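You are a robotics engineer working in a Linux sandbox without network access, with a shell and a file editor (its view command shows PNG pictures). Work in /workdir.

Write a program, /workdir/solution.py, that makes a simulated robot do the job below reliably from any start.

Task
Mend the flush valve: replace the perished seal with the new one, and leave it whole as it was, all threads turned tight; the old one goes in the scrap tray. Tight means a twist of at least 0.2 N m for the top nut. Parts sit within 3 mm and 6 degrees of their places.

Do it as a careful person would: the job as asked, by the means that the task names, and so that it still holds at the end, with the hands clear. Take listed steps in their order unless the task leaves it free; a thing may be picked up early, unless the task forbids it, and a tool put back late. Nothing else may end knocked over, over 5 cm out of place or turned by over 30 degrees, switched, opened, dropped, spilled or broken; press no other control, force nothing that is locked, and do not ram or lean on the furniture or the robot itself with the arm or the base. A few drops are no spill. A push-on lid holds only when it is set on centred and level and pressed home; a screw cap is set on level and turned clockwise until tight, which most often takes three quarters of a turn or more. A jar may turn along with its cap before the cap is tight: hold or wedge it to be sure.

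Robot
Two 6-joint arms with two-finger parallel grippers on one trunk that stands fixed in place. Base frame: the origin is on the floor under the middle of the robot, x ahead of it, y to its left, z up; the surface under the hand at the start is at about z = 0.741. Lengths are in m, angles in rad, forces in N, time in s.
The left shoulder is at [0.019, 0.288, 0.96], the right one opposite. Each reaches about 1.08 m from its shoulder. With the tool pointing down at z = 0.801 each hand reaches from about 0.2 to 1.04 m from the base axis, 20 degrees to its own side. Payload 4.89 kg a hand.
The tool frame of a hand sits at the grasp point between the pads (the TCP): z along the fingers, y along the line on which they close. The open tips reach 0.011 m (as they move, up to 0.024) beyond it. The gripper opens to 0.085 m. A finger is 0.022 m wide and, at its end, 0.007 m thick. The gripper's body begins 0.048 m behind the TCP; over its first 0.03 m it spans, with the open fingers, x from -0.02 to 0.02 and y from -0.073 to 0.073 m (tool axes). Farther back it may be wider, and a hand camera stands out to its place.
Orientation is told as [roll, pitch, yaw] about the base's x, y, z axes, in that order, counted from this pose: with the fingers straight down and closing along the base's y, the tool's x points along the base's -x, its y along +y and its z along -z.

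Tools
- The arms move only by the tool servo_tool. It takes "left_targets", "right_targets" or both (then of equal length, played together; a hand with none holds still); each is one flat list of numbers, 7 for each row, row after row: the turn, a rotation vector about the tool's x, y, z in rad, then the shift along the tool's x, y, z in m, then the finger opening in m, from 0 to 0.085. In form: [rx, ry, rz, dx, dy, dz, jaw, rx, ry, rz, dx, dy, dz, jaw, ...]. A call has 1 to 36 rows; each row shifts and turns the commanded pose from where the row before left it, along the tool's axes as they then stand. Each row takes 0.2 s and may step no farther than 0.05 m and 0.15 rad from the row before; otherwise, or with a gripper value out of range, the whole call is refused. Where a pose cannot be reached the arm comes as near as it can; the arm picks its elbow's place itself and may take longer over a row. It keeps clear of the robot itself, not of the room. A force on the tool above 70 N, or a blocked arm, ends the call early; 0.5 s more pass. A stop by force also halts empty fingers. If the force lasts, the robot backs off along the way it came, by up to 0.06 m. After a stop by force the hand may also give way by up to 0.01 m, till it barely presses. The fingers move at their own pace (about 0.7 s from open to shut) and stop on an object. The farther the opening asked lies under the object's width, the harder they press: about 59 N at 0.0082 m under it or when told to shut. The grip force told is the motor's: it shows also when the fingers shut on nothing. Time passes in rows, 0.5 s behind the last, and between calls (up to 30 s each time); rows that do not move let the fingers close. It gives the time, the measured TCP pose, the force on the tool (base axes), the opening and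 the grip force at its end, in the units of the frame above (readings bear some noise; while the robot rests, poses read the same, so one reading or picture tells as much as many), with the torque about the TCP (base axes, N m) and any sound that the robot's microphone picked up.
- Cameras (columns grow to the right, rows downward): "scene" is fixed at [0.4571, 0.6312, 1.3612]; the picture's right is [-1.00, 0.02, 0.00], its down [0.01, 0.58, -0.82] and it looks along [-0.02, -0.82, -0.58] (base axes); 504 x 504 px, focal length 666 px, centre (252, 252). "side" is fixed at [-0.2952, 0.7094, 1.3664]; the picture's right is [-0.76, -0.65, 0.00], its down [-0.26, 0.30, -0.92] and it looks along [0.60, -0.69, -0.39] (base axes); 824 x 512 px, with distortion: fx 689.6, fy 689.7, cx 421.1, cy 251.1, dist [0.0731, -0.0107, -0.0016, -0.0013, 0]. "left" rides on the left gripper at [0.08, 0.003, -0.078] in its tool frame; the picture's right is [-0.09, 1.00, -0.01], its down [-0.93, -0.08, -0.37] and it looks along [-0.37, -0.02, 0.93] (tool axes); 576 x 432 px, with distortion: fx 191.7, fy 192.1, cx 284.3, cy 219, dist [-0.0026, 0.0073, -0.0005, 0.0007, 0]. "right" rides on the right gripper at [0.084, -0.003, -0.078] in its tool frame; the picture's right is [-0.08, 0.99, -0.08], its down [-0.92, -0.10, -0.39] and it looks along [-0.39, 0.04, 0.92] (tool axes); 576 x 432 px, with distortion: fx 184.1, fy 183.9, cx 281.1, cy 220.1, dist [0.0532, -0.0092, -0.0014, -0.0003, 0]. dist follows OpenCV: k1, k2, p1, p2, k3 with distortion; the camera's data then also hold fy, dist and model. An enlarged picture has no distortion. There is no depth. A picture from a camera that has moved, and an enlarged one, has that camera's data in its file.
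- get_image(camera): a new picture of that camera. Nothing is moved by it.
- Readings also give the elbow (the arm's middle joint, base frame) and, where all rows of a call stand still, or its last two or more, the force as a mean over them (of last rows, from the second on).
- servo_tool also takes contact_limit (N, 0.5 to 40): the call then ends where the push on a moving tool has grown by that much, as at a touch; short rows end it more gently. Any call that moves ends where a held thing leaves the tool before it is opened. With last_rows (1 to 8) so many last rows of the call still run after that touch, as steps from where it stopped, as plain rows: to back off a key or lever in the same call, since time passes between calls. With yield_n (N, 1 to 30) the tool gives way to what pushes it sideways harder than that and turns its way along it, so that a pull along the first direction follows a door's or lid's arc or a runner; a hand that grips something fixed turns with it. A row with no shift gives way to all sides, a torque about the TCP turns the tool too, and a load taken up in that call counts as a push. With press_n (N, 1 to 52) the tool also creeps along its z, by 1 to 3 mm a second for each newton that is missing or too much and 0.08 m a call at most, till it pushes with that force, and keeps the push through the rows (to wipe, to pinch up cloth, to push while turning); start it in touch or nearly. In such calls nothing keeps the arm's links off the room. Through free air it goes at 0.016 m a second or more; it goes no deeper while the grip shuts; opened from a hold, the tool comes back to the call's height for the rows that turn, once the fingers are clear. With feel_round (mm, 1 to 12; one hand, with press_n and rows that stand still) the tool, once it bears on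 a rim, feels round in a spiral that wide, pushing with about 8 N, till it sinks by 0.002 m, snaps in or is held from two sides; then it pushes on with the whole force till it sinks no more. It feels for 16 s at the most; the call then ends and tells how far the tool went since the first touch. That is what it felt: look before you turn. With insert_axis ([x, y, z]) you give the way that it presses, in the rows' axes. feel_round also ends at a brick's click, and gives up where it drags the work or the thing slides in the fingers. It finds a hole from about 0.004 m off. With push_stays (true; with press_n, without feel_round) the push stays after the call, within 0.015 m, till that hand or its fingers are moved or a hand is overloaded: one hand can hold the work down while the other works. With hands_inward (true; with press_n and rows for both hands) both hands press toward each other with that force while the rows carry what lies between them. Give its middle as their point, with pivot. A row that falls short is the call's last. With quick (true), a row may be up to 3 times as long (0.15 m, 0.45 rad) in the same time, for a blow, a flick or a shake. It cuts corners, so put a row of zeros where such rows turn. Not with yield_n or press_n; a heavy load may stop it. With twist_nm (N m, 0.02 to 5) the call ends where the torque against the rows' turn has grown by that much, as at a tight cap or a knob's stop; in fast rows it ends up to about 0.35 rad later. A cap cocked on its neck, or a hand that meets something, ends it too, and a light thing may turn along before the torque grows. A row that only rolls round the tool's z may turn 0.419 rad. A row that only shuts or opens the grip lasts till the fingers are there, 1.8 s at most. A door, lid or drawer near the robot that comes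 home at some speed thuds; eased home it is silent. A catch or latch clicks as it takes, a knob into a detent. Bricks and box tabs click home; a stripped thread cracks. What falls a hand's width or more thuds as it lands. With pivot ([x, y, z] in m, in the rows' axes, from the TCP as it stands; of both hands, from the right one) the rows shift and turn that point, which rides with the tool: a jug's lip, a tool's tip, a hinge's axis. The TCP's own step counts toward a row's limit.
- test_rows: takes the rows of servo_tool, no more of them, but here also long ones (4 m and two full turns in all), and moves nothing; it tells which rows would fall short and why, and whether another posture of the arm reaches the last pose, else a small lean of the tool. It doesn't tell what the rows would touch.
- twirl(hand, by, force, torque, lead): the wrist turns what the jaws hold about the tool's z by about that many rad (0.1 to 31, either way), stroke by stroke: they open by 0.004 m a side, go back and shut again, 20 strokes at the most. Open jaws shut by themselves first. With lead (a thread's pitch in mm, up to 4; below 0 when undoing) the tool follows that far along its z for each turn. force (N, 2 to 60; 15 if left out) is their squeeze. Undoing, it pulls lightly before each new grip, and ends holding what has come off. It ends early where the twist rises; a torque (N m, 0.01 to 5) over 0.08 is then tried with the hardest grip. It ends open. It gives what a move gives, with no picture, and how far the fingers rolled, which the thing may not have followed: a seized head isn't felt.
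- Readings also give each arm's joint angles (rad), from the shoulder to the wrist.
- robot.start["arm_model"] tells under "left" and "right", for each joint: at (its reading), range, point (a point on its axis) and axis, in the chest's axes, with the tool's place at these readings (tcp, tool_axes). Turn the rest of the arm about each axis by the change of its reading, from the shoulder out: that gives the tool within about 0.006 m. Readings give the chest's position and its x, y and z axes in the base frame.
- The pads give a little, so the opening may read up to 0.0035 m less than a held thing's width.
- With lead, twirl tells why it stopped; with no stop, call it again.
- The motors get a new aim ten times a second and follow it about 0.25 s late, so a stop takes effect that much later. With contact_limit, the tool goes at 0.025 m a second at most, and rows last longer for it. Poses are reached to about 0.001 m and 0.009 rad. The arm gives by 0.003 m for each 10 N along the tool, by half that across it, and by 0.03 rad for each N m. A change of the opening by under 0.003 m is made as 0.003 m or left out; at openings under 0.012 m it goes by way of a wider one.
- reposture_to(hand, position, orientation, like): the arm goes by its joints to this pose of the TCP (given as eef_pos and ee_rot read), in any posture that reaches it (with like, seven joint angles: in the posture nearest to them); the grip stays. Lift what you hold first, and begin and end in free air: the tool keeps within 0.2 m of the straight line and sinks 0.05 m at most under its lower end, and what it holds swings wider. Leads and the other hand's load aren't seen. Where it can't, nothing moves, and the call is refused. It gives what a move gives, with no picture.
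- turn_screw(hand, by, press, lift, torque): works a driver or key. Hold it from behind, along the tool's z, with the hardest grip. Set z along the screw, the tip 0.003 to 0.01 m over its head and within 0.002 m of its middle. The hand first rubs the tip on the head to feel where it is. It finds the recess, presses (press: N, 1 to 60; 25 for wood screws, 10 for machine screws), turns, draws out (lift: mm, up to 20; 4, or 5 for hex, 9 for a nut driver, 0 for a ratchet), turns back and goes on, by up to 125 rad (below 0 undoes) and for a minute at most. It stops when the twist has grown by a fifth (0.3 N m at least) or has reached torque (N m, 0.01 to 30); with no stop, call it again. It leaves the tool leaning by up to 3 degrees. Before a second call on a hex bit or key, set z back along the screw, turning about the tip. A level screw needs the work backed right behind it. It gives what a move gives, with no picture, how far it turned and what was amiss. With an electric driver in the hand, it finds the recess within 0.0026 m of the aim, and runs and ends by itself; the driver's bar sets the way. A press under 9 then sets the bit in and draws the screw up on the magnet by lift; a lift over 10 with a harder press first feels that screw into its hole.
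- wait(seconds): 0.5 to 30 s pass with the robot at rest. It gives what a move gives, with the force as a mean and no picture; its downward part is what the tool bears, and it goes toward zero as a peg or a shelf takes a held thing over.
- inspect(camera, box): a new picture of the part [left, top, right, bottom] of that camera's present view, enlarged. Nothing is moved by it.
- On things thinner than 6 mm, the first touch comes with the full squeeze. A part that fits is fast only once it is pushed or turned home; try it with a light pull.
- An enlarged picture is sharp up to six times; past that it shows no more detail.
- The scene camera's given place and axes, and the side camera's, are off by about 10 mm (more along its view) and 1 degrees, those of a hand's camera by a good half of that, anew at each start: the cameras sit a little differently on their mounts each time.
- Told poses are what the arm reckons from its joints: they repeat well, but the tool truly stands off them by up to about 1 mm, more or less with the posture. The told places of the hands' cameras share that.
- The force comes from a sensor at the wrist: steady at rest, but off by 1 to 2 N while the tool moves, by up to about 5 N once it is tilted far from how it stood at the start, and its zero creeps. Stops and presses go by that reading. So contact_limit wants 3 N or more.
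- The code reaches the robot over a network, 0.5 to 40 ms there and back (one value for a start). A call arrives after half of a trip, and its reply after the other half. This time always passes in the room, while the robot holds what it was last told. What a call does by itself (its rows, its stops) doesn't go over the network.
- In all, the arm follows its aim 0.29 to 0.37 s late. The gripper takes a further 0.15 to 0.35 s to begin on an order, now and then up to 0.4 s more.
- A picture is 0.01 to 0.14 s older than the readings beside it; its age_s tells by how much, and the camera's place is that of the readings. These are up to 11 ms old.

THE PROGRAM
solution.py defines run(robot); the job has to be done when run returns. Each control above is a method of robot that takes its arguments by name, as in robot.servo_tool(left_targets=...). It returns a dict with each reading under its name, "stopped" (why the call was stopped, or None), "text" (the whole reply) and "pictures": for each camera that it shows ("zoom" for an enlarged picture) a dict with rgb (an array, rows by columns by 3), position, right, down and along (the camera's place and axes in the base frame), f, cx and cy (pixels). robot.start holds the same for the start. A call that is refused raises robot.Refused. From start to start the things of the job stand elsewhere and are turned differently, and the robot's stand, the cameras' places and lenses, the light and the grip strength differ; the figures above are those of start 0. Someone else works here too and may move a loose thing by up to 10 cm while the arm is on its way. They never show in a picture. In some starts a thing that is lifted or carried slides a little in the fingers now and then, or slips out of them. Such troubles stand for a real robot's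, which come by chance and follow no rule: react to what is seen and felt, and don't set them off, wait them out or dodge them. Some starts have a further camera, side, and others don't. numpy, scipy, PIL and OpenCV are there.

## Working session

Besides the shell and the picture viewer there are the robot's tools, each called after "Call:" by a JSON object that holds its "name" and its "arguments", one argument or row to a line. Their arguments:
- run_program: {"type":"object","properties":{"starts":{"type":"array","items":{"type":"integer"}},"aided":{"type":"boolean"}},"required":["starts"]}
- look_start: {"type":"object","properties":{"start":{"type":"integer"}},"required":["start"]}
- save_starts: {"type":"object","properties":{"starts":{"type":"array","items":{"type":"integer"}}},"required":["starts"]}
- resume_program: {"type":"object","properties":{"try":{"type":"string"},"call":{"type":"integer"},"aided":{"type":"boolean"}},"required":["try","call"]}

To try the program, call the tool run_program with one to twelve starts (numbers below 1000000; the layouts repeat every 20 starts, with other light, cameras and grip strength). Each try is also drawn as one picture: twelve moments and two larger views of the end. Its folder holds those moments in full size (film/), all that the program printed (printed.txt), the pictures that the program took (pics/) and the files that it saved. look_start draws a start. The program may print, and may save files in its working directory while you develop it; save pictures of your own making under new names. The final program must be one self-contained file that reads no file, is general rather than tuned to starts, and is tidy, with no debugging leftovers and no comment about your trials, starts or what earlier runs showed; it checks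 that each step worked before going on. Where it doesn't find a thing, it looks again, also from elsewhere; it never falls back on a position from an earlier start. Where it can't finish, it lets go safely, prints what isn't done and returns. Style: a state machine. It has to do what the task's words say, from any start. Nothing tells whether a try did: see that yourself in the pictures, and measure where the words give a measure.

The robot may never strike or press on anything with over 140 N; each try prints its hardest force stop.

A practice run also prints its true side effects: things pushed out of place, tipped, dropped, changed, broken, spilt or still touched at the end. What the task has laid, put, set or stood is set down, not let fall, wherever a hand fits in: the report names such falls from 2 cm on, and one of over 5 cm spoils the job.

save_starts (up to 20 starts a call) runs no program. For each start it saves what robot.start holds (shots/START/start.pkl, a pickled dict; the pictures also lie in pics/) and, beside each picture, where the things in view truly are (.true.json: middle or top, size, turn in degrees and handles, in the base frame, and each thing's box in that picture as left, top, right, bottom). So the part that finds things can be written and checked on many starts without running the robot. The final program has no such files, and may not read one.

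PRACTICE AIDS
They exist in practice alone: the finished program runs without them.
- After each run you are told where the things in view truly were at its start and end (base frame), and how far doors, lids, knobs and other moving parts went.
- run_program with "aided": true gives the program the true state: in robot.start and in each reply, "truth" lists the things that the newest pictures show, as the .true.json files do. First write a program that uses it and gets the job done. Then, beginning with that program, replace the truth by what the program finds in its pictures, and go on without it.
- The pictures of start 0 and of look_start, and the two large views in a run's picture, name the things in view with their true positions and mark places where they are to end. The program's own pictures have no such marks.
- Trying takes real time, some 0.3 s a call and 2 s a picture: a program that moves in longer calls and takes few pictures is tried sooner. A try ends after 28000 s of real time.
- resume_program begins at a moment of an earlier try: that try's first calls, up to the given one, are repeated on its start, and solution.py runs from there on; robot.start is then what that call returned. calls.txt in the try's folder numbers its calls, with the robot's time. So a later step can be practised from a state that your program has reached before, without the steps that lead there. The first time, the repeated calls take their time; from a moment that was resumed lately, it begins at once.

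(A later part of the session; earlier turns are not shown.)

```bash
cd /workdir && ls && cat mk.sh && wc -l src/*.py && cat src/a_vision.py
```

```text
dev
lg.py
mk.sh
mont.py
old
pics
runs
shots
show.py
solution.py
src
start0
tr.py
#!/bin/sh
# mk.sh [final]
cd /workdir
cat src/a_vision.py src/b_hand.py src/c_job.py > solution.py
cp solution.py dev/sol.py
[ "$1" = final ] || cat dev/wrap.py >> solution.py
python -c "import ast;ast.parse(open('solution.py').read())" && python -m pyflakes dev/sol.py 2>/dev/null; python -c "import solution"; awk 'length>100{print FILENAME": "FNR" too long"}' dev/sol.py
  526 src/a_vision.py
  245 src/b_hand.py
  743 src/c_job.py
 1514 total
"""Mend a flush valve: strip it, swap its seal, build it up again and tighten the nut.

The left hand handles the nut, the housing, the lift tube (which carries the float) and the
new seal. The right hand pulls the perished seal and otherwise serves as a second eye.
Lengths are in m. Sizes of parts are nominal and are multiplied by a measured scale.
"""
from contextlib import suppress
from copy import copy
from dataclasses import dataclass, replace
from enum import Enum
from functools import partial

import cv2
import numpy as np
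from scipy.ndimage import gaussian_filter1d, uniform_filter1d
from scipy.optimize import least_squares
from scipy.spatial.transform import Rotation

MM = 0.001
AXES = np.eye(3)
LEVEL, UP = AXES[:2], AXES[2]
TABLE_Z = 0.741                 # roughly; serves only to aim the first looks


# ---------------------------------------------------------------- geometry

def turn(vector):
    return cv2.Rodrigues(np.asarray(vector, float))[0]


def turn_between(a, b):
    """The rotation vector that takes the unit vector a to the unit vector b."""
    cross = np.cross(a, b)
    return unit(cross) * np.arctan2(np.linalg.norm(cross), a @ b)


def unit(vector):
    return vector / (np.linalg.norm(vector, axis=-1, keepdims=True) + 1e-12)


def bearing(angle):
    return np.array([np.cos(angle), np.sin(angle), 0.0])


def angle_of(vector):
    return np.arctan2(vector[1], vector[0])


def wrap(angle, period=2 * np.pi):
    return (angle + period / 2) % period - period / 2


def at_height(point, z):
    return np.array([point[0], point[1], z])


def apart(a, b):
    """Distance as seen from above."""
    return np.linalg.norm((a - b)[..., :2], axis=-1)


# ---------------------------------------------------------------- shapes

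@dataclass(frozen=True, eq=False)
class Piece:
    """A convex part of a shape; its outline is not seen below the height `hidden`."""
    colour: str
    points: np.ndarray
    hidden: float = -1.0


def lathe(colour, *rings, hidden=-1000):
    """A round piece from (height, radius) rings in mm."""
    angles = np.linspace(0, 2 * np.pi, 48, endpoint=False)
    points = [[r * np.cos(a), r * np.sin(a), z] for z, r in rings for a in angles]
    return Piece(colour, np.array(points) * MM, hidden * MM)


def slab(colour, half, corner, low, high):
    """A square piece with round corners, in mm."""
    angles = np.linspace(0, 2 * np.pi, 24, endpoint=False) + np.pi / 24
    rim = np.c_[np.cos(angles), np.sin(angles)]
    rim = np.sign(rim) * (half - corner) + rim * corner
    return Piece(colour, np.array([[x, y, z] for z in (low, high) for x, y in rim]) * MM)


PILLAR_HALF_ANGLE = np.radians(9.5)
SEAL_RINGS = (0, 27.5), (0.5, 28), (5.5, 28), (6, 27.5)
FLANGE = lathe("green", (0, 21.3), (0.7, 22), (4, 22))
STEM = lathe("green", (34, 10.8), (66, 10.8), (68, 8.8), hidden=36)
FLOAT = lathe("plain", (4, 23.2), (5.8, 25), (32.2, 25), (34, 23.2))
SHAPES = {
    "plate": [slab("plain", 44.5, 2.6, 6.3, 8)],
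    "rod": [lathe("plain", (28, 4), (126.5, 4), (128, 2.5), hidden=32)],
    "rod end": [lathe("plain", (116, 4), (126.5, 4), (128, 2.5), hidden=119)],
    "old seal": [lathe("plain", *SEAL_RINGS)],
    "new seal": [lathe("blue", *SEAL_RINGS)],
    "tube": [FLANGE, FLOAT, STEM],
    "bare tube": [FLANGE, STEM],
    "float": [FLOAT],
    "housing": [lathe("plain", (0, 37), (94.7, 37), (97.5, 33.7)),
                lathe("plain", (98, 17), (109.5, 17), (110, 16.5), hidden=100)],
    "nut": [lathe("red", (0, 14.1), (0.7, 14.8), (15.3, 14.8), (17.2, 12.8), (18.2, 9))],
}


@dataclass(frozen=True, eq=False)
class Body:
    """A shape in the room: `foot` is the middle of its underside."""
    name: str
    foot: np.ndarray
    axes: np.ndarray
    scale: float

    @property
    def axis(self):
        return self.axes[:, 2]

    @property
    def tilt(self):
        return np.arccos(np.clip(self.axis[2], -1, 1))

    @property
    def yaw(self):
        return angle_of(self.axes[:, 0])

    def place(self, points):
        return self.foot + self.scale * points @ self.axes.T

    def clouds(self):
        return [self.place(piece.points) for piece in SHAPES[self.name]]

    def at(self, height):
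        return self.foot + self.scale * height * self.axis

    def moved(self, shift, rotation=(0, 0, 0), about=None):
        about = self.foot if about is None else about
        matrix = turn(rotation)
        return replace(self, foot=about + matrix @ (self.foot - about) + shift,
                       axes=matrix @ self.axes)


# ---------------------------------------------------------------- seeing

def chroma(rgb):
    logs = np.log(rgb + 6.0)
    return np.stack([logs[..., 0] - logs[..., 1], logs[..., 2] - logs[..., 1]], -1)


def richness(rgb, colour):
    """How strongly pixels show a part's colour: 0 is not at all, 1 and over is plainly."""
    red, blue = np.moveaxis(chroma(rgb), -1, 0)
    excess = {"red": red - 0.72,
              "green": np.minimum(-red, -blue) - 0.25,
              "blue": np.minimum(blue - red - 0.22, blue)}[colour]
    return 0.5 + excess / 0.3


def likeness(rgb, colour):
    return np.clip(richness(rgb, colour), 0, 1)


class View:
    """A picture without distortion and the place of the camera that took it.

    Its screens are point clouds of convex things that hide whatever else they cover.
    """

    def __init__(self, picture):
        self.rgb = np.asarray(picture["rgb"], np.float32)
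        self.f = float(picture["f"])
        self.centre = np.array([picture["cx"], picture["cy"]]) - 0.5
        self.origin = np.array(picture["position"], float)
        axes = np.array([picture["right"], picture["down"], picture["along"]], float).T
        self.axes = Rotation.from_matrix(axes).as_matrix()
        if picture.get("dist") is not None:
            lens = np.array([[self.f, 0, self.centre[0]], [0, self.f, self.centre[1]], [0, 0, 1]])
            self.rgb = cv2.undistort(self.rgb, lens, np.asarray(picture["dist"], float))
        self.size = np.array(self.rgb.shape[1::-1])
        self.screens = []

    def corrected(self, mount_error):
        """The view with its camera shifted and turned by six numbers in its own axes."""
        view = copy(self)
        view.origin = self.origin + self.axes @ mount_error[:3]
        view.axes = self.axes @ turn(mount_error[3:])
        return view

    def blurred(self):
        view = copy(self)
        view.rgb = cv2.GaussianBlur(self.rgb, (0, 0), 1)
        return view

    def depth(self, points):
        return np.maximum((points - self.origin) @ self.axes[:, 2], 0.005)

    def project(self, points):
        across = (points - self.origin) @ self.axes[:, :2]
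        return self.centre + self.f * across / self.depth(points)[..., None]

    def cast(self, pixel, z):
        """The point at height z that a pixel shows."""
        ray = self.axes @ np.append((pixel - self.centre) / self.f, 1)
        return self.origin + ray * (z - self.origin[2]) / min(ray[2], -1e-3)

    def holds(self, pixels, margin=3):
        return np.all((pixels >= margin) & (pixels < self.size - 1 - margin), axis=-1)

    def sample(self, pixels):
        grid = np.asarray(pixels, np.float32).reshape(-1, pixels.shape[-2], 2)
        rgb = cv2.remap(self.rgb, grid, None, cv2.INTER_LINEAR, borderMode=cv2.BORDER_REPLICATE)
        return rgb.reshape(pixels.shape[:-1] + (3,))

    def blobs(self, colour):
        """Middles and areas of the patches of a colour."""
        mask = likeness(self.blurred().rgb, colour) > 0.5
        _, _, stats, middles = cv2.connectedComponentsWithStats(mask.astype(np.uint8))
        return [(middle, stat[4]) for middle, stat in zip(middles[1:], stats[1:]) if stat[4] > 15]


def hull_of(pixels):
    return cv2.convexHull(pixels.astype(np.float32), returnPoints=False).ravel()


def outward(corners):
    sides = np.roll(corners, -1, 0) - corners
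    return unit(np.c_[sides[:, 1], -sides[:, 0]])


def covered(pixels, corners, margin):
    normals = outward(corners)
    return (pixels @ normals.T - np.sum(corners * normals, 1)).max(1) < margin


class Outline:
    """Points along the visible outline of some bodies in one view."""

    def __init__(self, view, bodies, screens=(), spacing=1.5 * MM):
        screens = [*screens, *view.screens]
        pieces = [(body, piece, body.place(piece.points))
                  for body in bodies for piece in SHAPES[body.name]]
        clouds = [cloud for _, _, cloud in pieces] + screens
        rims = [cloud[hull_of(view.project(cloud))] for cloud in clouds]
        corners = [view.project(rim) for rim in rims]
        distances = [np.linalg.norm(cloud.mean(0) - view.origin) for _, _, cloud in pieces]
        distances += [0.0] * len(screens)
        points, normals = [], []
        for k, (body, piece, cloud) in enumerate(pieces):
            lengths = np.linalg.norm(np.roll(corners[k], -1, 0) - corners[k], axis=1) + 1e-9
            ends = np.cumsum(lengths)
            count = ends[-1] * view.depth(cloud.mean(0)) / (view.f * spacing)
            marks = np.linspace(0, ends[-1], int(np.clip(count, 12, 300)), endpoint=False)
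            side = np.searchsorted(ends, marks, side="right")
            share = (1 - (ends[side] - marks) / lengths[side])[:, None]
            found = rims[k][side] * (1 - share) + np.roll(rims[k], -1, 0)[side] * share
            pixels = view.project(found)
            seen = view.holds(pixels) & ((found - body.at(piece.hidden)) @ body.axis > 0)
            for other, distance in zip(corners, distances):
                if distance < distances[k]:
                    seen &= ~covered(pixels, other, 2)
            points.append(found[seen])
            normals.append(outward(corners[k])[side][seen])
        self.view = view
        self.colours = np.repeat([piece.colour for _, piece, _ in pieces], list(map(len, points)))
        self.points, self.normals = np.vstack(points), np.vstack(normals)
        self.pixels = view.project(self.points)
        self.gain = view.f / view.depth(self.points)

    def drift(self, points):
        """How far moved points lie outside the outline, across the line of sight."""
        return np.sum((self.view.project(points) - self.pixels) * self.normals, -1) / self.gain

    def edges(self, offsets):
        """The strength (0 to 1) of an edge at each offset outside each point."""
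        across = (self.normals * self.gain[:, None])[:, None]
        along = across[..., ::-1] * [1, -1]
        lines = self.pixels[:, None] + across * offsets[:, None]
        rgb = np.mean([self.view.sample(lines + along * slide)
                       for slide in np.linspace(-0.7, 0.7, 5) * MM], axis=0)
        pixel = 1 / (np.median(self.gain) * (offsets[1] - offsets[0]))
        blur = max(0.8, 0.8 * pixel)
        span = int(np.ceil(3 * blur))
        slope = gaussian_filter1d(rgb, blur, axis=1, order=1, mode="nearest") * 2.5 * blur
        slope /= uniform_filter1d(rgb, 2 * span + 1, axis=1, mode="nearest") + 15
        light = slope.mean(-1, keepdims=True)
        contrast = np.linalg.norm(0.4 * light + 1.5 * (slope - light), axis=-1)
        strength = contrast / (contrast + 0.12)
        index = np.arange(len(offsets))
        for colour in set(self.colours) - {"plain"}:
            rows = self.colours == colour
            rich = np.maximum(richness(rgb[rows], colour), 0)
            inside, outside = (rich[:, np.clip(index + k, 0, index[-1])] for k in (-span, span))
            step = (inside - 0.6 * outside) / np.maximum(inside, 1)
            strength[rows] *= np.clip(0.15 + 1.3 * step, 0.15, 1)
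        return strength


@dataclass
class Match:
    bodies: list
    support: float

    @property
    def body(self):
        return self.bodies[0]


def match(views, bodies, shifts, turns=(), about=None, screens=(), rounds=3, spacing=1.5 * MM):
    """Move bodies as one until their outlines lie on edges in the views.

    `shifts` and `turns` are the vectors along and about which they are free, each as long as
    the search goes. The match's support is the share of the outline that lies on an edge.
    """
    about = bodies[0].foot if about is None else about
    free = np.array([np.r_[s, 0, 0, 0] for s in shifts] + [np.r_[0, 0, 0, t] for t in turns])
    total = np.zeros(len(free))
    support = 0.0
    for stage in range(rounds):
        outlines = [Outline(view, bodies, screens, spacing) for view in views]
        outlines = [outline for outline in outlines if len(outline.points) >= 8]
        if not outlines:
            return Match(bodies, 0.0)
        slopes = np.vstack([
            np.array([100 * o.drift(o.points + 0.01 * (f[:3] + np.cross(f[3:], o.points - about)))
                      for f in free]).T for o in outlines])
        pixel = max(1 / np.median(outline.gain) for outline in outlines)
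        reach = max(2 * MM, 4 * pixel)
        if stage == 0:
            reach += np.percentile(np.linalg.norm(slopes, axis=1), 90)
        offsets = np.linspace(-reach, reach, 81 if stage == 0 else 41)
        strength = np.vstack([outline.edges(offsets) for outline in outlines])
        step = best_step(strength, offsets, slopes) if stage == 0 else np.zeros(len(free))
        step, support = snap(strength, offsets, slopes, step, total, max(0.4 * MM, 0.8 * pixel))
        total += step
        motion = step @ free
        bodies = [body.moved(motion[:3], motion[3:], about) for body in bodies]
        about = about + motion[:3]
    return Match(bodies, support)


def best_step(strength, offsets, slopes):
    """Search the whole range for the step that gathers the strongest edges."""
    random = np.random.default_rng(0)
    rows = np.arange(len(strength))
    steps = random.uniform(-1, 1, (100 * 2 ** slopes.shape[1], slopes.shape[1]))
    steps[::4] *= 0.25
    for blur, spread in ((2.0, 0.12), (1.5, 0.06), (1.0, 0.03), (0.7, 0.0)):
        smooth = gaussian_filter1d(strength, blur, axis=1, mode="nearest")
        columns = np.rint((steps @ slopes.T - offsets[0]) / (offsets[1] - offsets[0])).astype(int)
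        scores = smooth[rows, np.clip(columns, 0, len(offsets) - 1)].mean(1)
        best = steps[np.argsort(-scores)[:12]]
        steps = np.repeat(best, 50, 0)
        steps = np.vstack([best, steps + random.normal(0, spread, steps.shape)])
    return best[0]


def snap(strength, offsets, slopes, step, total, tolerance):
    """Refine a step by least squares on the nearest edges."""
    before, here, after = strength[:, :-2], strength[:, 1:-1], strength[:, 2:]
    peaks = np.where((here >= before) & (here > after), here, 0)
    pitch = offsets[1] - offsets[0]
    places = offsets[1:-1] + pitch * np.clip(
        (after - before) / np.maximum(2 * (2 * here - before - after), 1e-6), -0.5, 0.5)
    rows = np.arange(len(strength))
    for width in np.array([2, 1.5, 1, 1]) * max(tolerance, pitch):
        weights = peaks * np.exp(-0.5 * ((places - (slopes @ step)[:, None]) / width) ** 2)
        nearest = weights.argmax(1)
        weight, place = weights[rows, nearest] / (3 * tolerance) ** 2, places[rows, nearest]
        step = np.linalg.solve((slopes.T * weight) @ slopes + np.eye(len(step)),
                               (slopes.T * weight) @ place - total)
    on_edge = (np.abs(place - slopes @ step) < 1.3 * tolerance) & (peaks[rows, nearest] > 0.33)
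    return step, on_edge.mean()


def foreign(rgb):
    """How far off-tint and how dark (0 to 1) pixels are, beside the wood that is among them."""
    tint, light = chroma(rgb), np.log(rgb.mean(-1) + 6)
    woody = (tint[..., 0] > 0.12) & (tint[..., 0] < 0.75) & (tint[..., 0] - tint[..., 1] > 0.5)
    if not woody.any():
        return np.ones_like(light), np.ones_like(light)
    off_tint = np.linalg.norm((tint - np.median(tint[woody], 0)) * [1.5, 1], axis=-1)
    darker = np.median(light[woody]) - light
    return np.clip((off_tint - 0.16) / 0.14, 0, 1), np.clip(darker - 0.6, 0, 1)


def ring(radius, count=12):
    return radius * np.array([bearing(a) for a in np.arange(count) * 2 * np.pi / count])


def grid(centre, half, step):
    line = np.arange(-half, half + step / 2, step)
    return centre + np.array([[x, y, 0.0] for x in line for y in line])


def best_spots(points, scores, distance, count):
    """The highest-scoring points that lie some distance apart."""
    scores, chosen = scores.copy(), []
    while len(chosen) < count and scores.max() > 0.1:
        chosen.append(points[scores.argmax()])
        scores[apart(points, chosen[-1]) < distance] = 0
    return chosen


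def likely_spots(view, colour, points, radius, count):
    """Those of the points at which a patch of a colour and of about this radius shows."""
    points = points[view.holds(view.project(points))]
    if not len(points):
        return []
    pixels, gain = view.project(points), view.f / view.depth(points)
    pattern = np.vstack([ring(0.3 * radius, 4), ring(0.7 * radius, 8), ring(2 * radius, 12)])
    rgb = view.blurred().sample(pixels[:, None] + gain[:, None, None] * pattern[:, :2])
    if colour == "plain":
        like = np.maximum(*foreign(rgb))
    else:
        like = likeness(rgb, colour)
    scores = like[:, :12].mean(1) - 0.8 * like[:, 12:].mean(1)
    return best_spots(points, scores, 20 * MM, count)


def valve_spots(view):
    """Where the valve may stand: under red patches that have wood round them, best first."""
    ranked = []
    for pixel, area in view.blobs("red"):
        nut = view.cast(pixel, TABLE_Z + 0.135)
        foot = nut - 0.123 * UP
        size = np.sqrt(area) * view.depth(nut) / view.f
        if 0.012 < size < 0.055 and apart(nut, view.origin) < 0.6:
            red, blue = chroma(view.blurred().sample(view.project(foot + ring(0.08, 24)))).T
            ranked.append((-np.percentile(np.minimum(red, -blue), 35), foot))
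    return [foot for _, foot in sorted(ranked, key=lambda item: item[0])]


def see_valve(view, guess):
    """The plate of the whole valve near a guess, taking it to be of nominal size, or None."""
    nut = guess + 0.125 * UP
    sight = view.project(nut)
    least = (0.012 * view.f / view.depth(nut)) ** 2
    patches = [pixel for pixel, area in view.blobs("red") if area > least]
    for pixel in sorted(patches, key=lambda pixel: np.linalg.norm(pixel - sight))[:3]:
        ray = view.cast(pixel, nut[2]) - view.origin
        found = max((fit_valve(view, view.origin + ray * stretch, unit(ray))
                     for stretch in (0.96, 1.04, 1.12)), key=lambda found: found.support)
        if found.support > 0.52:
            yaw = found.body.yaw
            return found.body.moved(0, (wrap(yaw, np.pi / 2) - yaw) * found.body.axis)
    return None


def fit_valve(view, middle, ray):
    """Match the valve, given the middle of its nut and the line of sight to it."""
    nut = Body("nut", middle - 0.009 * UP, AXES, 1.0)
    housing = Body("housing", nut.at(-0.111), AXES, 1.0)
    side = unit(np.cross(ray, UP))
    shifts = [0.025 * ray, 0.005 * side, 0.005 * np.cross(side, ray)]
    nut, housing = match([view], [nut, housing], shifts).bodies
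    screens = replace(nut, scale=1.05).clouds()
    trials = [[Body("plate", housing.at(-0.008), turn(yaw * UP), 1.0), housing]
              for yaw in np.radians(np.arange(-45, 45, 10))]
    found = max((match([view], bodies, [0.01 * ray], [0.1 * UP], screens=screens, rounds=1)
                 for bodies in trials), key=lambda found: found.support)
    return match([view], found.bodies, shifts, 0.03 * AXES, housing.at(0.09), screens, rounds=4)


def see_tray(view, near):
    """The middle of the underside of the dark square tray near a point, or None."""
    points = grid(near + 0.022 * UP, 0.2, 2 * MM)
    side = round(np.sqrt(len(points)))
    pixels = view.project(points).reshape(side, side, 2)
    dark = np.where(view.holds(pixels, 8), foreign(view.blurred().sample(pixels))[1], 0.4)
    x, y = np.mgrid[-52:53, -52:53] * 2 * MM
    best, place = 0.33, None
    for yaw in np.radians(np.arange(0, 90, 6)):
        extent = np.maximum(np.abs(x * np.cos(yaw) + y * np.sin(yaw)),
                            np.abs(y * np.cos(yaw) - x * np.sin(yaw)))
        for half in (0.048, 0.052, 0.056, 0.06, 0.064):
            rim, outside = (np.abs(extent - half + shift) < 0.004 for shift in (0.004, -0.005))
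            scores = cv2.filter2D(dark, -1, rim / rim.sum() - outside / outside.sum())
            if scores.max() > best:
                best, place = scores.max(), at_height(points[scores.argmax()], near[2])
    return place


def see_pillars(views, housing):
    """The housing, turned the least way so that its x axis points at one of its four pillars."""
    yaws = np.radians(np.arange(-45, 45, 0.5))
    scores = np.zeros(len(yaws))
    for view in views:
        facing = angle_of((view.origin - housing.foot) @ housing.axes)
        angles = facing + np.radians(np.arange(-60, 60.1, 0.5))
        wall = np.array([[0.037 * bearing(a) + z * UP for a in angles]
                         for z in np.linspace(0.002, 0.038, 37)])
        light = np.log(view.sample(view.project(housing.place(wall))) + 10)
        upward, across = (np.linalg.norm(gaussian_filter1d(light, 1.5, axis, order=1), axis=-1)
                          for axis in (0, 1))
        broken = upward.max(0) / (upward.max(0) + 0.03)
        edged = np.mean(across[6:25] / (across[6:25] + 0.03), 0)
        off_edge = np.abs(wrap(angles - yaws[:, None], np.pi / 2)) - PILLAR_HALF_ANGLE
        scores += np.exp(-0.5 * (off_edge / 0.02) ** 2) @ (edged - np.median(edged))
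        scores -= 0.3 * (off_edge < 0) @ (broken - broken.mean())
    return housing.moved(0, yaws[scores.argmax()] * housing.axis)


def calibrate(sightings):
    """For each hand, the valve's plate and the camera's mount error that explain its sightings.

    A sighting is a view and the plate of nominal size that fits it.
    """
    marks = np.vstack([ring(0.06, 4) + 0.008 * UP, ring(0.037, 4) + 0.103 * UP])

    def unpack(x):
        return [(Body("plate", own[:3], turn(x[0] * UP), x[1]), own[3:])
                for own in x[2:].reshape(-1, 9)]

    def misfit(x):
        errors = []
        for (plate, mount_error), sights in zip(unpack(x), sightings):
            errors += [mount_error[:3] / 0.005, mount_error[3:] / 0.01]
            for view, seen in sights:
                pixels = view.corrected(mount_error).project(plate.place(marks))
                errors.append((pixels - view.project(seen.place(marks))).ravel() / (0.002 * view.f))
        return np.concatenate(errors)

    first = sightings[0][0][1]
    start = np.r_[first.yaw, 1.0,
                  np.tile(np.r_[first.foot, np.zeros(6)], len(sightings))]
    return unpack(least_squares(misfit, start, loss="soft_l1", x_scale="jac").x)
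```

```bash
cd /workdir && cat src/b_hand.py && cat dev/wrap.py && cat dev/ed.py
```

```text
# ---------------------------------------------------------------- hands

WIDE = 0.085                    # the jaws' widest opening
SQUEEZE = 0.012                 # how far under a part's width the jaws are sent
GIVE = 0.35 * MM                # how far the arm gives for each newton
WRIST_OFFSET = 0.133            # how far the wrist stands beside the arm's plane
WRIST_LINKS = 0.1, 0.242        # from the wrist's first joint to its last, and on to the TCP
SPANS = 0.215, 0.808            # how far the arm folds and stretches without strain
MAX_ROWS = 36


class Setback(Exception):
    """A step did not work out."""


def attitude(heading, lean):
    """Tool axes for fingers that lean from the vertical towards a heading, camera underneath."""
    return turn(heading * UP) @ turn([0, -lean, 0]) @ np.diag([-1.0, 1.0, -1.0])


def tip_reach(gap):
    """How far the fingertips reach beyond the TCP."""
    return np.sqrt(0.0575 ** 2 - (gap / 2 - 0.0055) ** 2) - 0.033


@dataclass(frozen=True, eq=False)
class Pose:
    point: np.ndarray
    axes: np.ndarray

    @property
    def heading(self):
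        return wrap(angle_of(self.axes[:, 1]) - np.pi / 2)

    @property
    def lean(self):
        return np.arcsin(self.axes[:, 2] @ bearing(self.heading))

    def place(self, points):
        return self.point + points @ self.axes.T

    def shifted(self, shift):
        return Pose(self.point + shift, self.axes)

    def raised(self, height):
        return self.shifted(height * UP)


class Hand:
    """One arm with its gripper and camera.

    `aim` is the commanded pose, `load` the held body in the tool's frame, and `bias` the shift
    from this arm's own reckoning to the frame that both hands share.
    """

    def __init__(self, robot, side):
        self.robot, self.side = robot, side
        self.sign = 1 if side == "left" else -1
        self.shoulder = np.add(robot.start["chest position"],
                               robot.start["arm_model"][side]["point"][0])
        self.readings = robot.start
        self.bias, self.mount_error = np.zeros(3), np.zeros(6)
        self.aim = self.first_pose = self.pose
        self.first_view = View(robot.start["pictures"][side])
        self.jaw, self.load, self.tare = WIDE, None, 0.0

    def reading(self, name):
        return np.array(self.readings[f"{self.side}_{name}"], float)

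    @property
    def pose(self):
        axes = Rotation.from_euler("xyz", self.reading("ee_rot")).as_matrix() @ attitude(0, 0)
        return Pose(self.reading("eef_pos") + self.bias, axes)

    @property
    def gap(self):
        return float(self.reading("finger_gap"))

    @property
    def push(self):
        """How hard the hand presses down, in N."""
        steady = f"{self.side}_mean force" in self.readings
        return self.reading("mean force" if steady else "wrist_force")[2] - self.tare

    @property
    def twist(self):
        """How hard the hand twists clockwise, in N m."""
        return self.reading("wrist_torque")[2]

    @property
    def held(self):
        pose = self.pose
        return replace(self.load, foot=pose.place(self.load.foot), axes=pose.axes @ self.load.axes)

    @held.setter
    def held(self, body):
        pose = self.pose
        self.load = replace(body, foot=(body.foot - pose.point) @ pose.axes,
                            axes=pose.axes.T @ body.axes)

    def bringing(self, foot, heading):
        """The pose of this heading that holds the load upright with its foot at a point."""
        axes = attitude(heading, self.pose.lean)
        axes = turn(turn_between(axes @ self.load.axis, UP)) @ axes
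        return Pose(foot - axes @ self.load.foot, axes)

    def neutral(self, point):
        """The heading at which the wrist is in the middle of its range."""
        side = np.arcsin(WRIST_OFFSET / max(apart(point, self.shoulder), 0.2))
        return angle_of(point - self.shoulder) + self.sign * side

    def at_ease(self, pose):
        """Tell whether the arm is neither folded up nor stretched out in a pose."""
        wrist = pose.place(-WRIST_LINKS[1] * UP)
        ahead = bearing(self.neutral(wrist))
        link = WRIST_LINKS[0] * unit(np.cross(pose.axes[:, 2], np.cross(UP, ahead)))
        span = wrist - link - self.shoulder
        return SPANS[0] < np.hypot(span @ ahead, span[2]) < SPANS[1]

    def look(self, points=None, margin=0.01):
        """A new view, enlarged so that it just shows the points if there are any."""
        if points is None:
            picture = self.robot.get_image(camera=self.side)["pictures"][self.side]
        else:
            box = self.frame(np.vstack(points), margin)
            picture = self.robot.inspect(camera=self.side, box=box)["pictures"]["zoom"]
        view = View(picture).corrected(self.mount_error)
        view.origin += self.bias
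        return view

    def frame(self, points, margin):
        """The box round some points in the camera's present picture."""
        view, pose = self.first_view.corrected(self.mount_error), self.pose
        carry = pose.axes @ self.first_pose.axes.T
        view.origin = pose.point + carry @ (view.origin - self.first_pose.point)
        view.axes = carry @ view.axes
        pixels, pad = view.project(points), (margin * view.f / view.depth(points))[:, None]
        low = np.clip((pixels - pad).min(0), 0, view.size - 40)
        high = np.clip((pixels + pad).max(0), low + 40, view.size)
        return [int(edge) for edge in (*low, *high)]

    def fingers_before(self, view, point):
        """Point clouds of the fingers, but for one that a view shows behind a point."""
        half, tip, pose = self.gap / 2, tip_reach(self.gap), self.pose
        sections = (0.0115, 0.009, tip + MM), (0.0115, 0.016, tip - 0.037), (0.02, 0.04, -0.055)
        finger = np.array([[x * width, half + y * thickness, z] for width, thickness, z in sections
                           for x in (-1, 1) for y in (0, 1)])
        beside = unit(view.origin - point) @ pose.axes[:, 1]
        return [pose.place(finger * [1, side, 1]) for side in (-1, 1) if side * beside > -0.5]

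    def path(self, goals, step, angle=0.14):
        """Poses in small steps from the aim through the goals, within the wrist's range."""
        poses = [self.aim]
        for goal in goals:
            start = poses[-1]
            before, after = (self.neutral(p.point) + wrap(p.heading - self.neutral(p.point))
                             for p in (start, goal))
            swing, shift = (after - before) * UP, goal.point - start.point
            tip = Rotation.from_matrix((turn(swing) @ start.axes).T @ goal.axes).as_rotvec()
            rotation = np.linalg.norm(swing + start.axes @ tip)
            count = 1 + int(max(np.linalg.norm(shift) / step, rotation / angle, -shift[2] / 0.02))
            poses += [Pose(start.point + t * shift, turn(t * swing) @ start.axes @ turn(t * tip))
                      for t in np.arange(1, count + 1) / count]
        return poses[1:]

    def targets(self, path):
        rows = [[*Rotation.from_matrix(a.axes.T @ b.axes).as_rotvec(),
                 *(b.point - a.point) @ a.axes, self.jaw] for a, b in zip([self.aim, *path], path)]
        return {f"{self.side}_targets": np.round(rows, 7).ravel().tolist()}

    def reaches(self, *goals):
        if not all(map(self.at_ease, goals)):
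            return False
        reply = self.robot.test_rows(**self.targets(self.path(goals, 0.3, 0.8)))
        return "fall short" not in reply["text"]

    def follow(self, path, rest=0, **limit):
        """Follow a path and rest for some rows. Tells whether the limit ended it early."""
        path = path + path[-1:] * rest
        for first in range(0, len(path), MAX_ROWS):
            stretch = path[first:first + MAX_ROWS]
            self.readings = self.robot.servo_tool(**self.targets(stretch), **limit)
            stopped = self.readings["stopped"]
            self.aim = self.pose if stopped else stretch[-1]
            if stopped and "asked" not in stopped:
                raise Setback(f"the {self.side} hand was stopped: {stopped}")
            if self.load and not self.grips():
                raise Setback(f"the {self.load.name} left the fingers")
            if stopped:
                return True
        return False

    def move(self, *goals, step=0.04, rest=0):
        self.follow(self.path(goals, step), rest)

    def lift(self, height, step=0.008):
        self.move(self.aim.raised(height), step=step, rest=2)

    def settle(self, goal):
        """Go to a pose close by, making up for what the arm falls short of it."""
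        for _ in range(2):
            self.aim = self.pose
            if (np.linalg.norm(self.aim.point - goal.point) < 0.5 * MM
                    and np.abs(self.aim.axes - goal.axes).max() < 0.007):
                return
            self.move(goal, step=0.015, rest=1)

    def feel(self, shift, force=4):
        """Shift the hand gently. Tells whether it touched something on the way."""
        return self.follow(self.path([self.aim.shifted(shift)], 0.005), contact_limit=force)

    def roll(self, angle, about, rise=0.0, rest=0, **limit):
        """Roll the hand clockwise about a point. Tells whether the limit ended it early."""
        count, start = 1 + int(abs(angle) / (0.2 if limit else 0.41)), self.aim
        shares = np.arange(1, count + 1) / count
        turns = [turn(t * angle * start.axes[:, 2]) for t in shares]
        return self.follow([Pose(about + matrix @ (start.point - about) + t * rise * UP,
                                 matrix @ start.axes) for t, matrix in zip(shares, turns)],
                           rest, **limit)

    def press(self, force):
        """Press down with about this force on something that does not give way."""
        for _ in range(3):
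            if abs(self.push - force) > 3:
                self.lift(np.clip((self.push - force) * GIVE, -0.012, 0.018), step=0.004)

    def set_jaw(self, opening):
        self.jaw = float(np.clip(opening, 0, WIDE))
        self.follow([self.aim])

    def grips(self):
        return self.gap > self.jaw + 0.004

    def shut(self, width):
        """Grip something of this width hard."""
        self.tare += self.push
        self.set_jaw(width - SQUEEZE)
        if abs(self.gap - width) > 0.0035:
            raise Setback(f"the {self.side} fingers shut to {self.gap:.3f} m, not {width:.3f} m")

    def let_go(self, opening):
        self.load = None
        self.set_jaw(opening)


# ================= dev only: logging (never feeds back into the program)
import time as _time, traceback as _tb, pickle as _pk
_NAMES={'nut':'top nut','housing':'valve housing','tube':'lift tube','bare tube':'lift tube','float':'valve float','old seal':'perished seal','new seal':'new seal','plate':'flush valve base','rod':'flush valve base','rod end':'flush valve base'}
_H={'nut':.009,'housing':.055,'tube':.034,'bare tube':.034,'old seal':.003,'new seal':.003,'plate':.064,'rod':.064,'rod end':.064,'float':.019}
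class _L:
    f=None; T={}; n=0; seen={}; clock=0
def _log(*a):
    if _L.f is None: _L.f=open('log.txt','w')
    print(*a,file=_L.f); _L.f.flush()
def _v(x,k=1000,d=1): return '['+' '.join('%.*f'%(d,k*a) for a in x)+']'
def _err(b):
    t=_L.T.get(_NAMES[b.name])
    return '' if t is None else 'ERR'+_v(b.at(_H[b.name])-np.array(t['centre']))+' ttilt %s'%t['tilt']
class _Robot:
    def __init__(s,r): s.r=r; s.start=r.start; s.Refused=r.Refused; s.up(r.start)
    def up(s,r):
        out=[]
        for t in r.get('truth',[]) or []:
            _L.T[t['name']]=t
            if 'centre' in t:
                k=(np.array(t['centre']),t.get('yaw',0),t.get('tilt',0)); o=_L.seen.get(t['name'])
                if o is None or abs(o[0]-k[0]).max()>0.0015 or abs(o[1]-k[1])>2 or abs(o[2]-k[2])>1:
                    _L.seen[t['name']]=k; out.append('{%s %s y%d t%d}'%(t['name'][-7:],_v(k[0],d=0),k[1],k[2]))
        return out
    def __getattr__(s,name):
        def call(**k):
            _L.n+=1
            r=getattr(s.r,name)(**k); ch=s.up(r)
            if name=='servo_tool':
                h='left' if 'left_targets' in k else 'right'; _L.clock=r['clock']
                who=[f.name for f in _tb.extract_stack()[-7:-2] if f.name not in('move','run','_w','follow')][-2:]
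                _log(_L.n,h[0],'/'.join(who),'t%.0f'%r['clock'],_v(r[h+'_eef_pos']),'F'+_v(r.get(h+'_mean force',r[h+'_wrist_force']),1),'M%.2f'%r[h+'_wrist_torque'][2],'g%.1f'%(1000*r[h+'_finger_gap']),
                     'TOUCH' if 'was asked' in (r['stopped'] or '') else 'TWIST' if 'amount asked' in (r['stopped'] or '') else r['stopped'] or '',
                     *[l for l in r['text'].split('\n') if not l.startswith(('left','right','chest','clock','taken','stopped'))],*ch)
            elif name=='test_rows':
                if 'every row' not in r['text']: _log(_L.n,'test',r['text'][:150])
            else: _log(_L.n,'pic',k.get('camera'),*ch)
            return r
        return call
_match0=match
def match(views,bodies,*a,**k):
    m=_match0(views,bodies,*a,**k)
    who=_tb.extract_stack()[-2].name
    if who not in('fit_valve','<genexpr>'): _log('   match',who,m.body.name,'sup %.2f'%m.support,'d'+_v(m.body.foot-bodies[0].foot),'tilt %.1f'%np.degrees(m.body.tilt),_err(m.body))
    _L.matches.append((_L.n,who,[(v.origin,v.axes,v.screens) for v in views],[(b.name,b.foot,b.axes,b.scale) for b in bodies],[(b.name,b.foot,b.axes,b.scale) for b in m.bodies])) if who not in('fit_valve','<genexpr>') else 0
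    return m
_L.matches=[]
_see0=see_valve
def see_valve(v,g):
    b=_see0(v,g); _log('   see_valve',b and _v(b.foot)); return b
_cal0=calibrate
def calibrate(s):
    r=_cal0(s)
    for b,m in r: _log('   calib',_v(b.foot),'scale %.4f yaw %.1f'%(b.scale,np.degrees(angle_of(b.axes[:,0]))),_v(m),_err(b))
    if 'valve housing' in _L.T: _log('   true scale',_L.T['valve housing']['size'][2]/.11)
    return r
_tray0=see_tray
def see_tray(v,n):
    p=_tray0(v,n); t=_L.T.get('scrap tray'); _log('   tray',None if p is None else (_v(p),t and 'ERR'+_v((p-t['centre'])[:2]))); return p
_pil0=see_pillars
def see_pillars(v,h):
    b=_pil0(v,h); _log('   pillars %.1f'%np.degrees(angle_of(b.axes[:,0])),_L.T.get('valve housing',{}).get('yaw')); return b
def _wrapstate(n):
    f=getattr(Job,n)
    def _w(s):
        _log('==',n,'t%.0f'%_L.clock,'real %.0f'%(_time.time()-_L.t0))
        try: return f(s)
        except Exception as e: _log('!! SETBACK',repr(e)); raise
    setattr(Job,n,_w)
for _n in [s.name.lower() for s in State]+['recover','give_up']: _wrapstate(_n)
def run(robot):
    _L.t0=_time.time()
    try: Job(_Robot(robot)).run()
    finally:
        _pk.dump(_L.matches,open('matches.pkl','wb')); _log('== end t%.0f real %.0f'%(_L.clock,_time.time()-_L.t0))
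def sub(path,*pairs):
    s=open('/workdir/'+path).read()
    for a,b in zip(pairs[::2],pairs[1::2]):
        assert s.count(a)==1,(s.count(a),a[:80])
        s=s.replace(a,b)
    open('/workdir/'+path,'w').write(s)
def method(path,name,new):
    """replace def name(...) (method or function) by new text"""
    import re
    s=open('/workdir/'+path).read()
    m=list(re.finditer(r'^( *)def %s\('%name,s,re.M)); assert len(m)==1,(name,len(m)); m=m[0]
    ind=len(m.group(1)); rest=s[m.end():]
    e=re.search(r'\n+(?= {0,%d}[^ \n])'%ind,rest)
    end=m.end()+(e.start() if e else len(rest.rstrip('\n')))
    if not new.strip(): s=s[:m.start()].rstrip('\n')+s[end:]
    else: s=s[:m.start()]+new.strip('\n')+s[end:]
    open('/workdir/'+path,'w').write(s)
```

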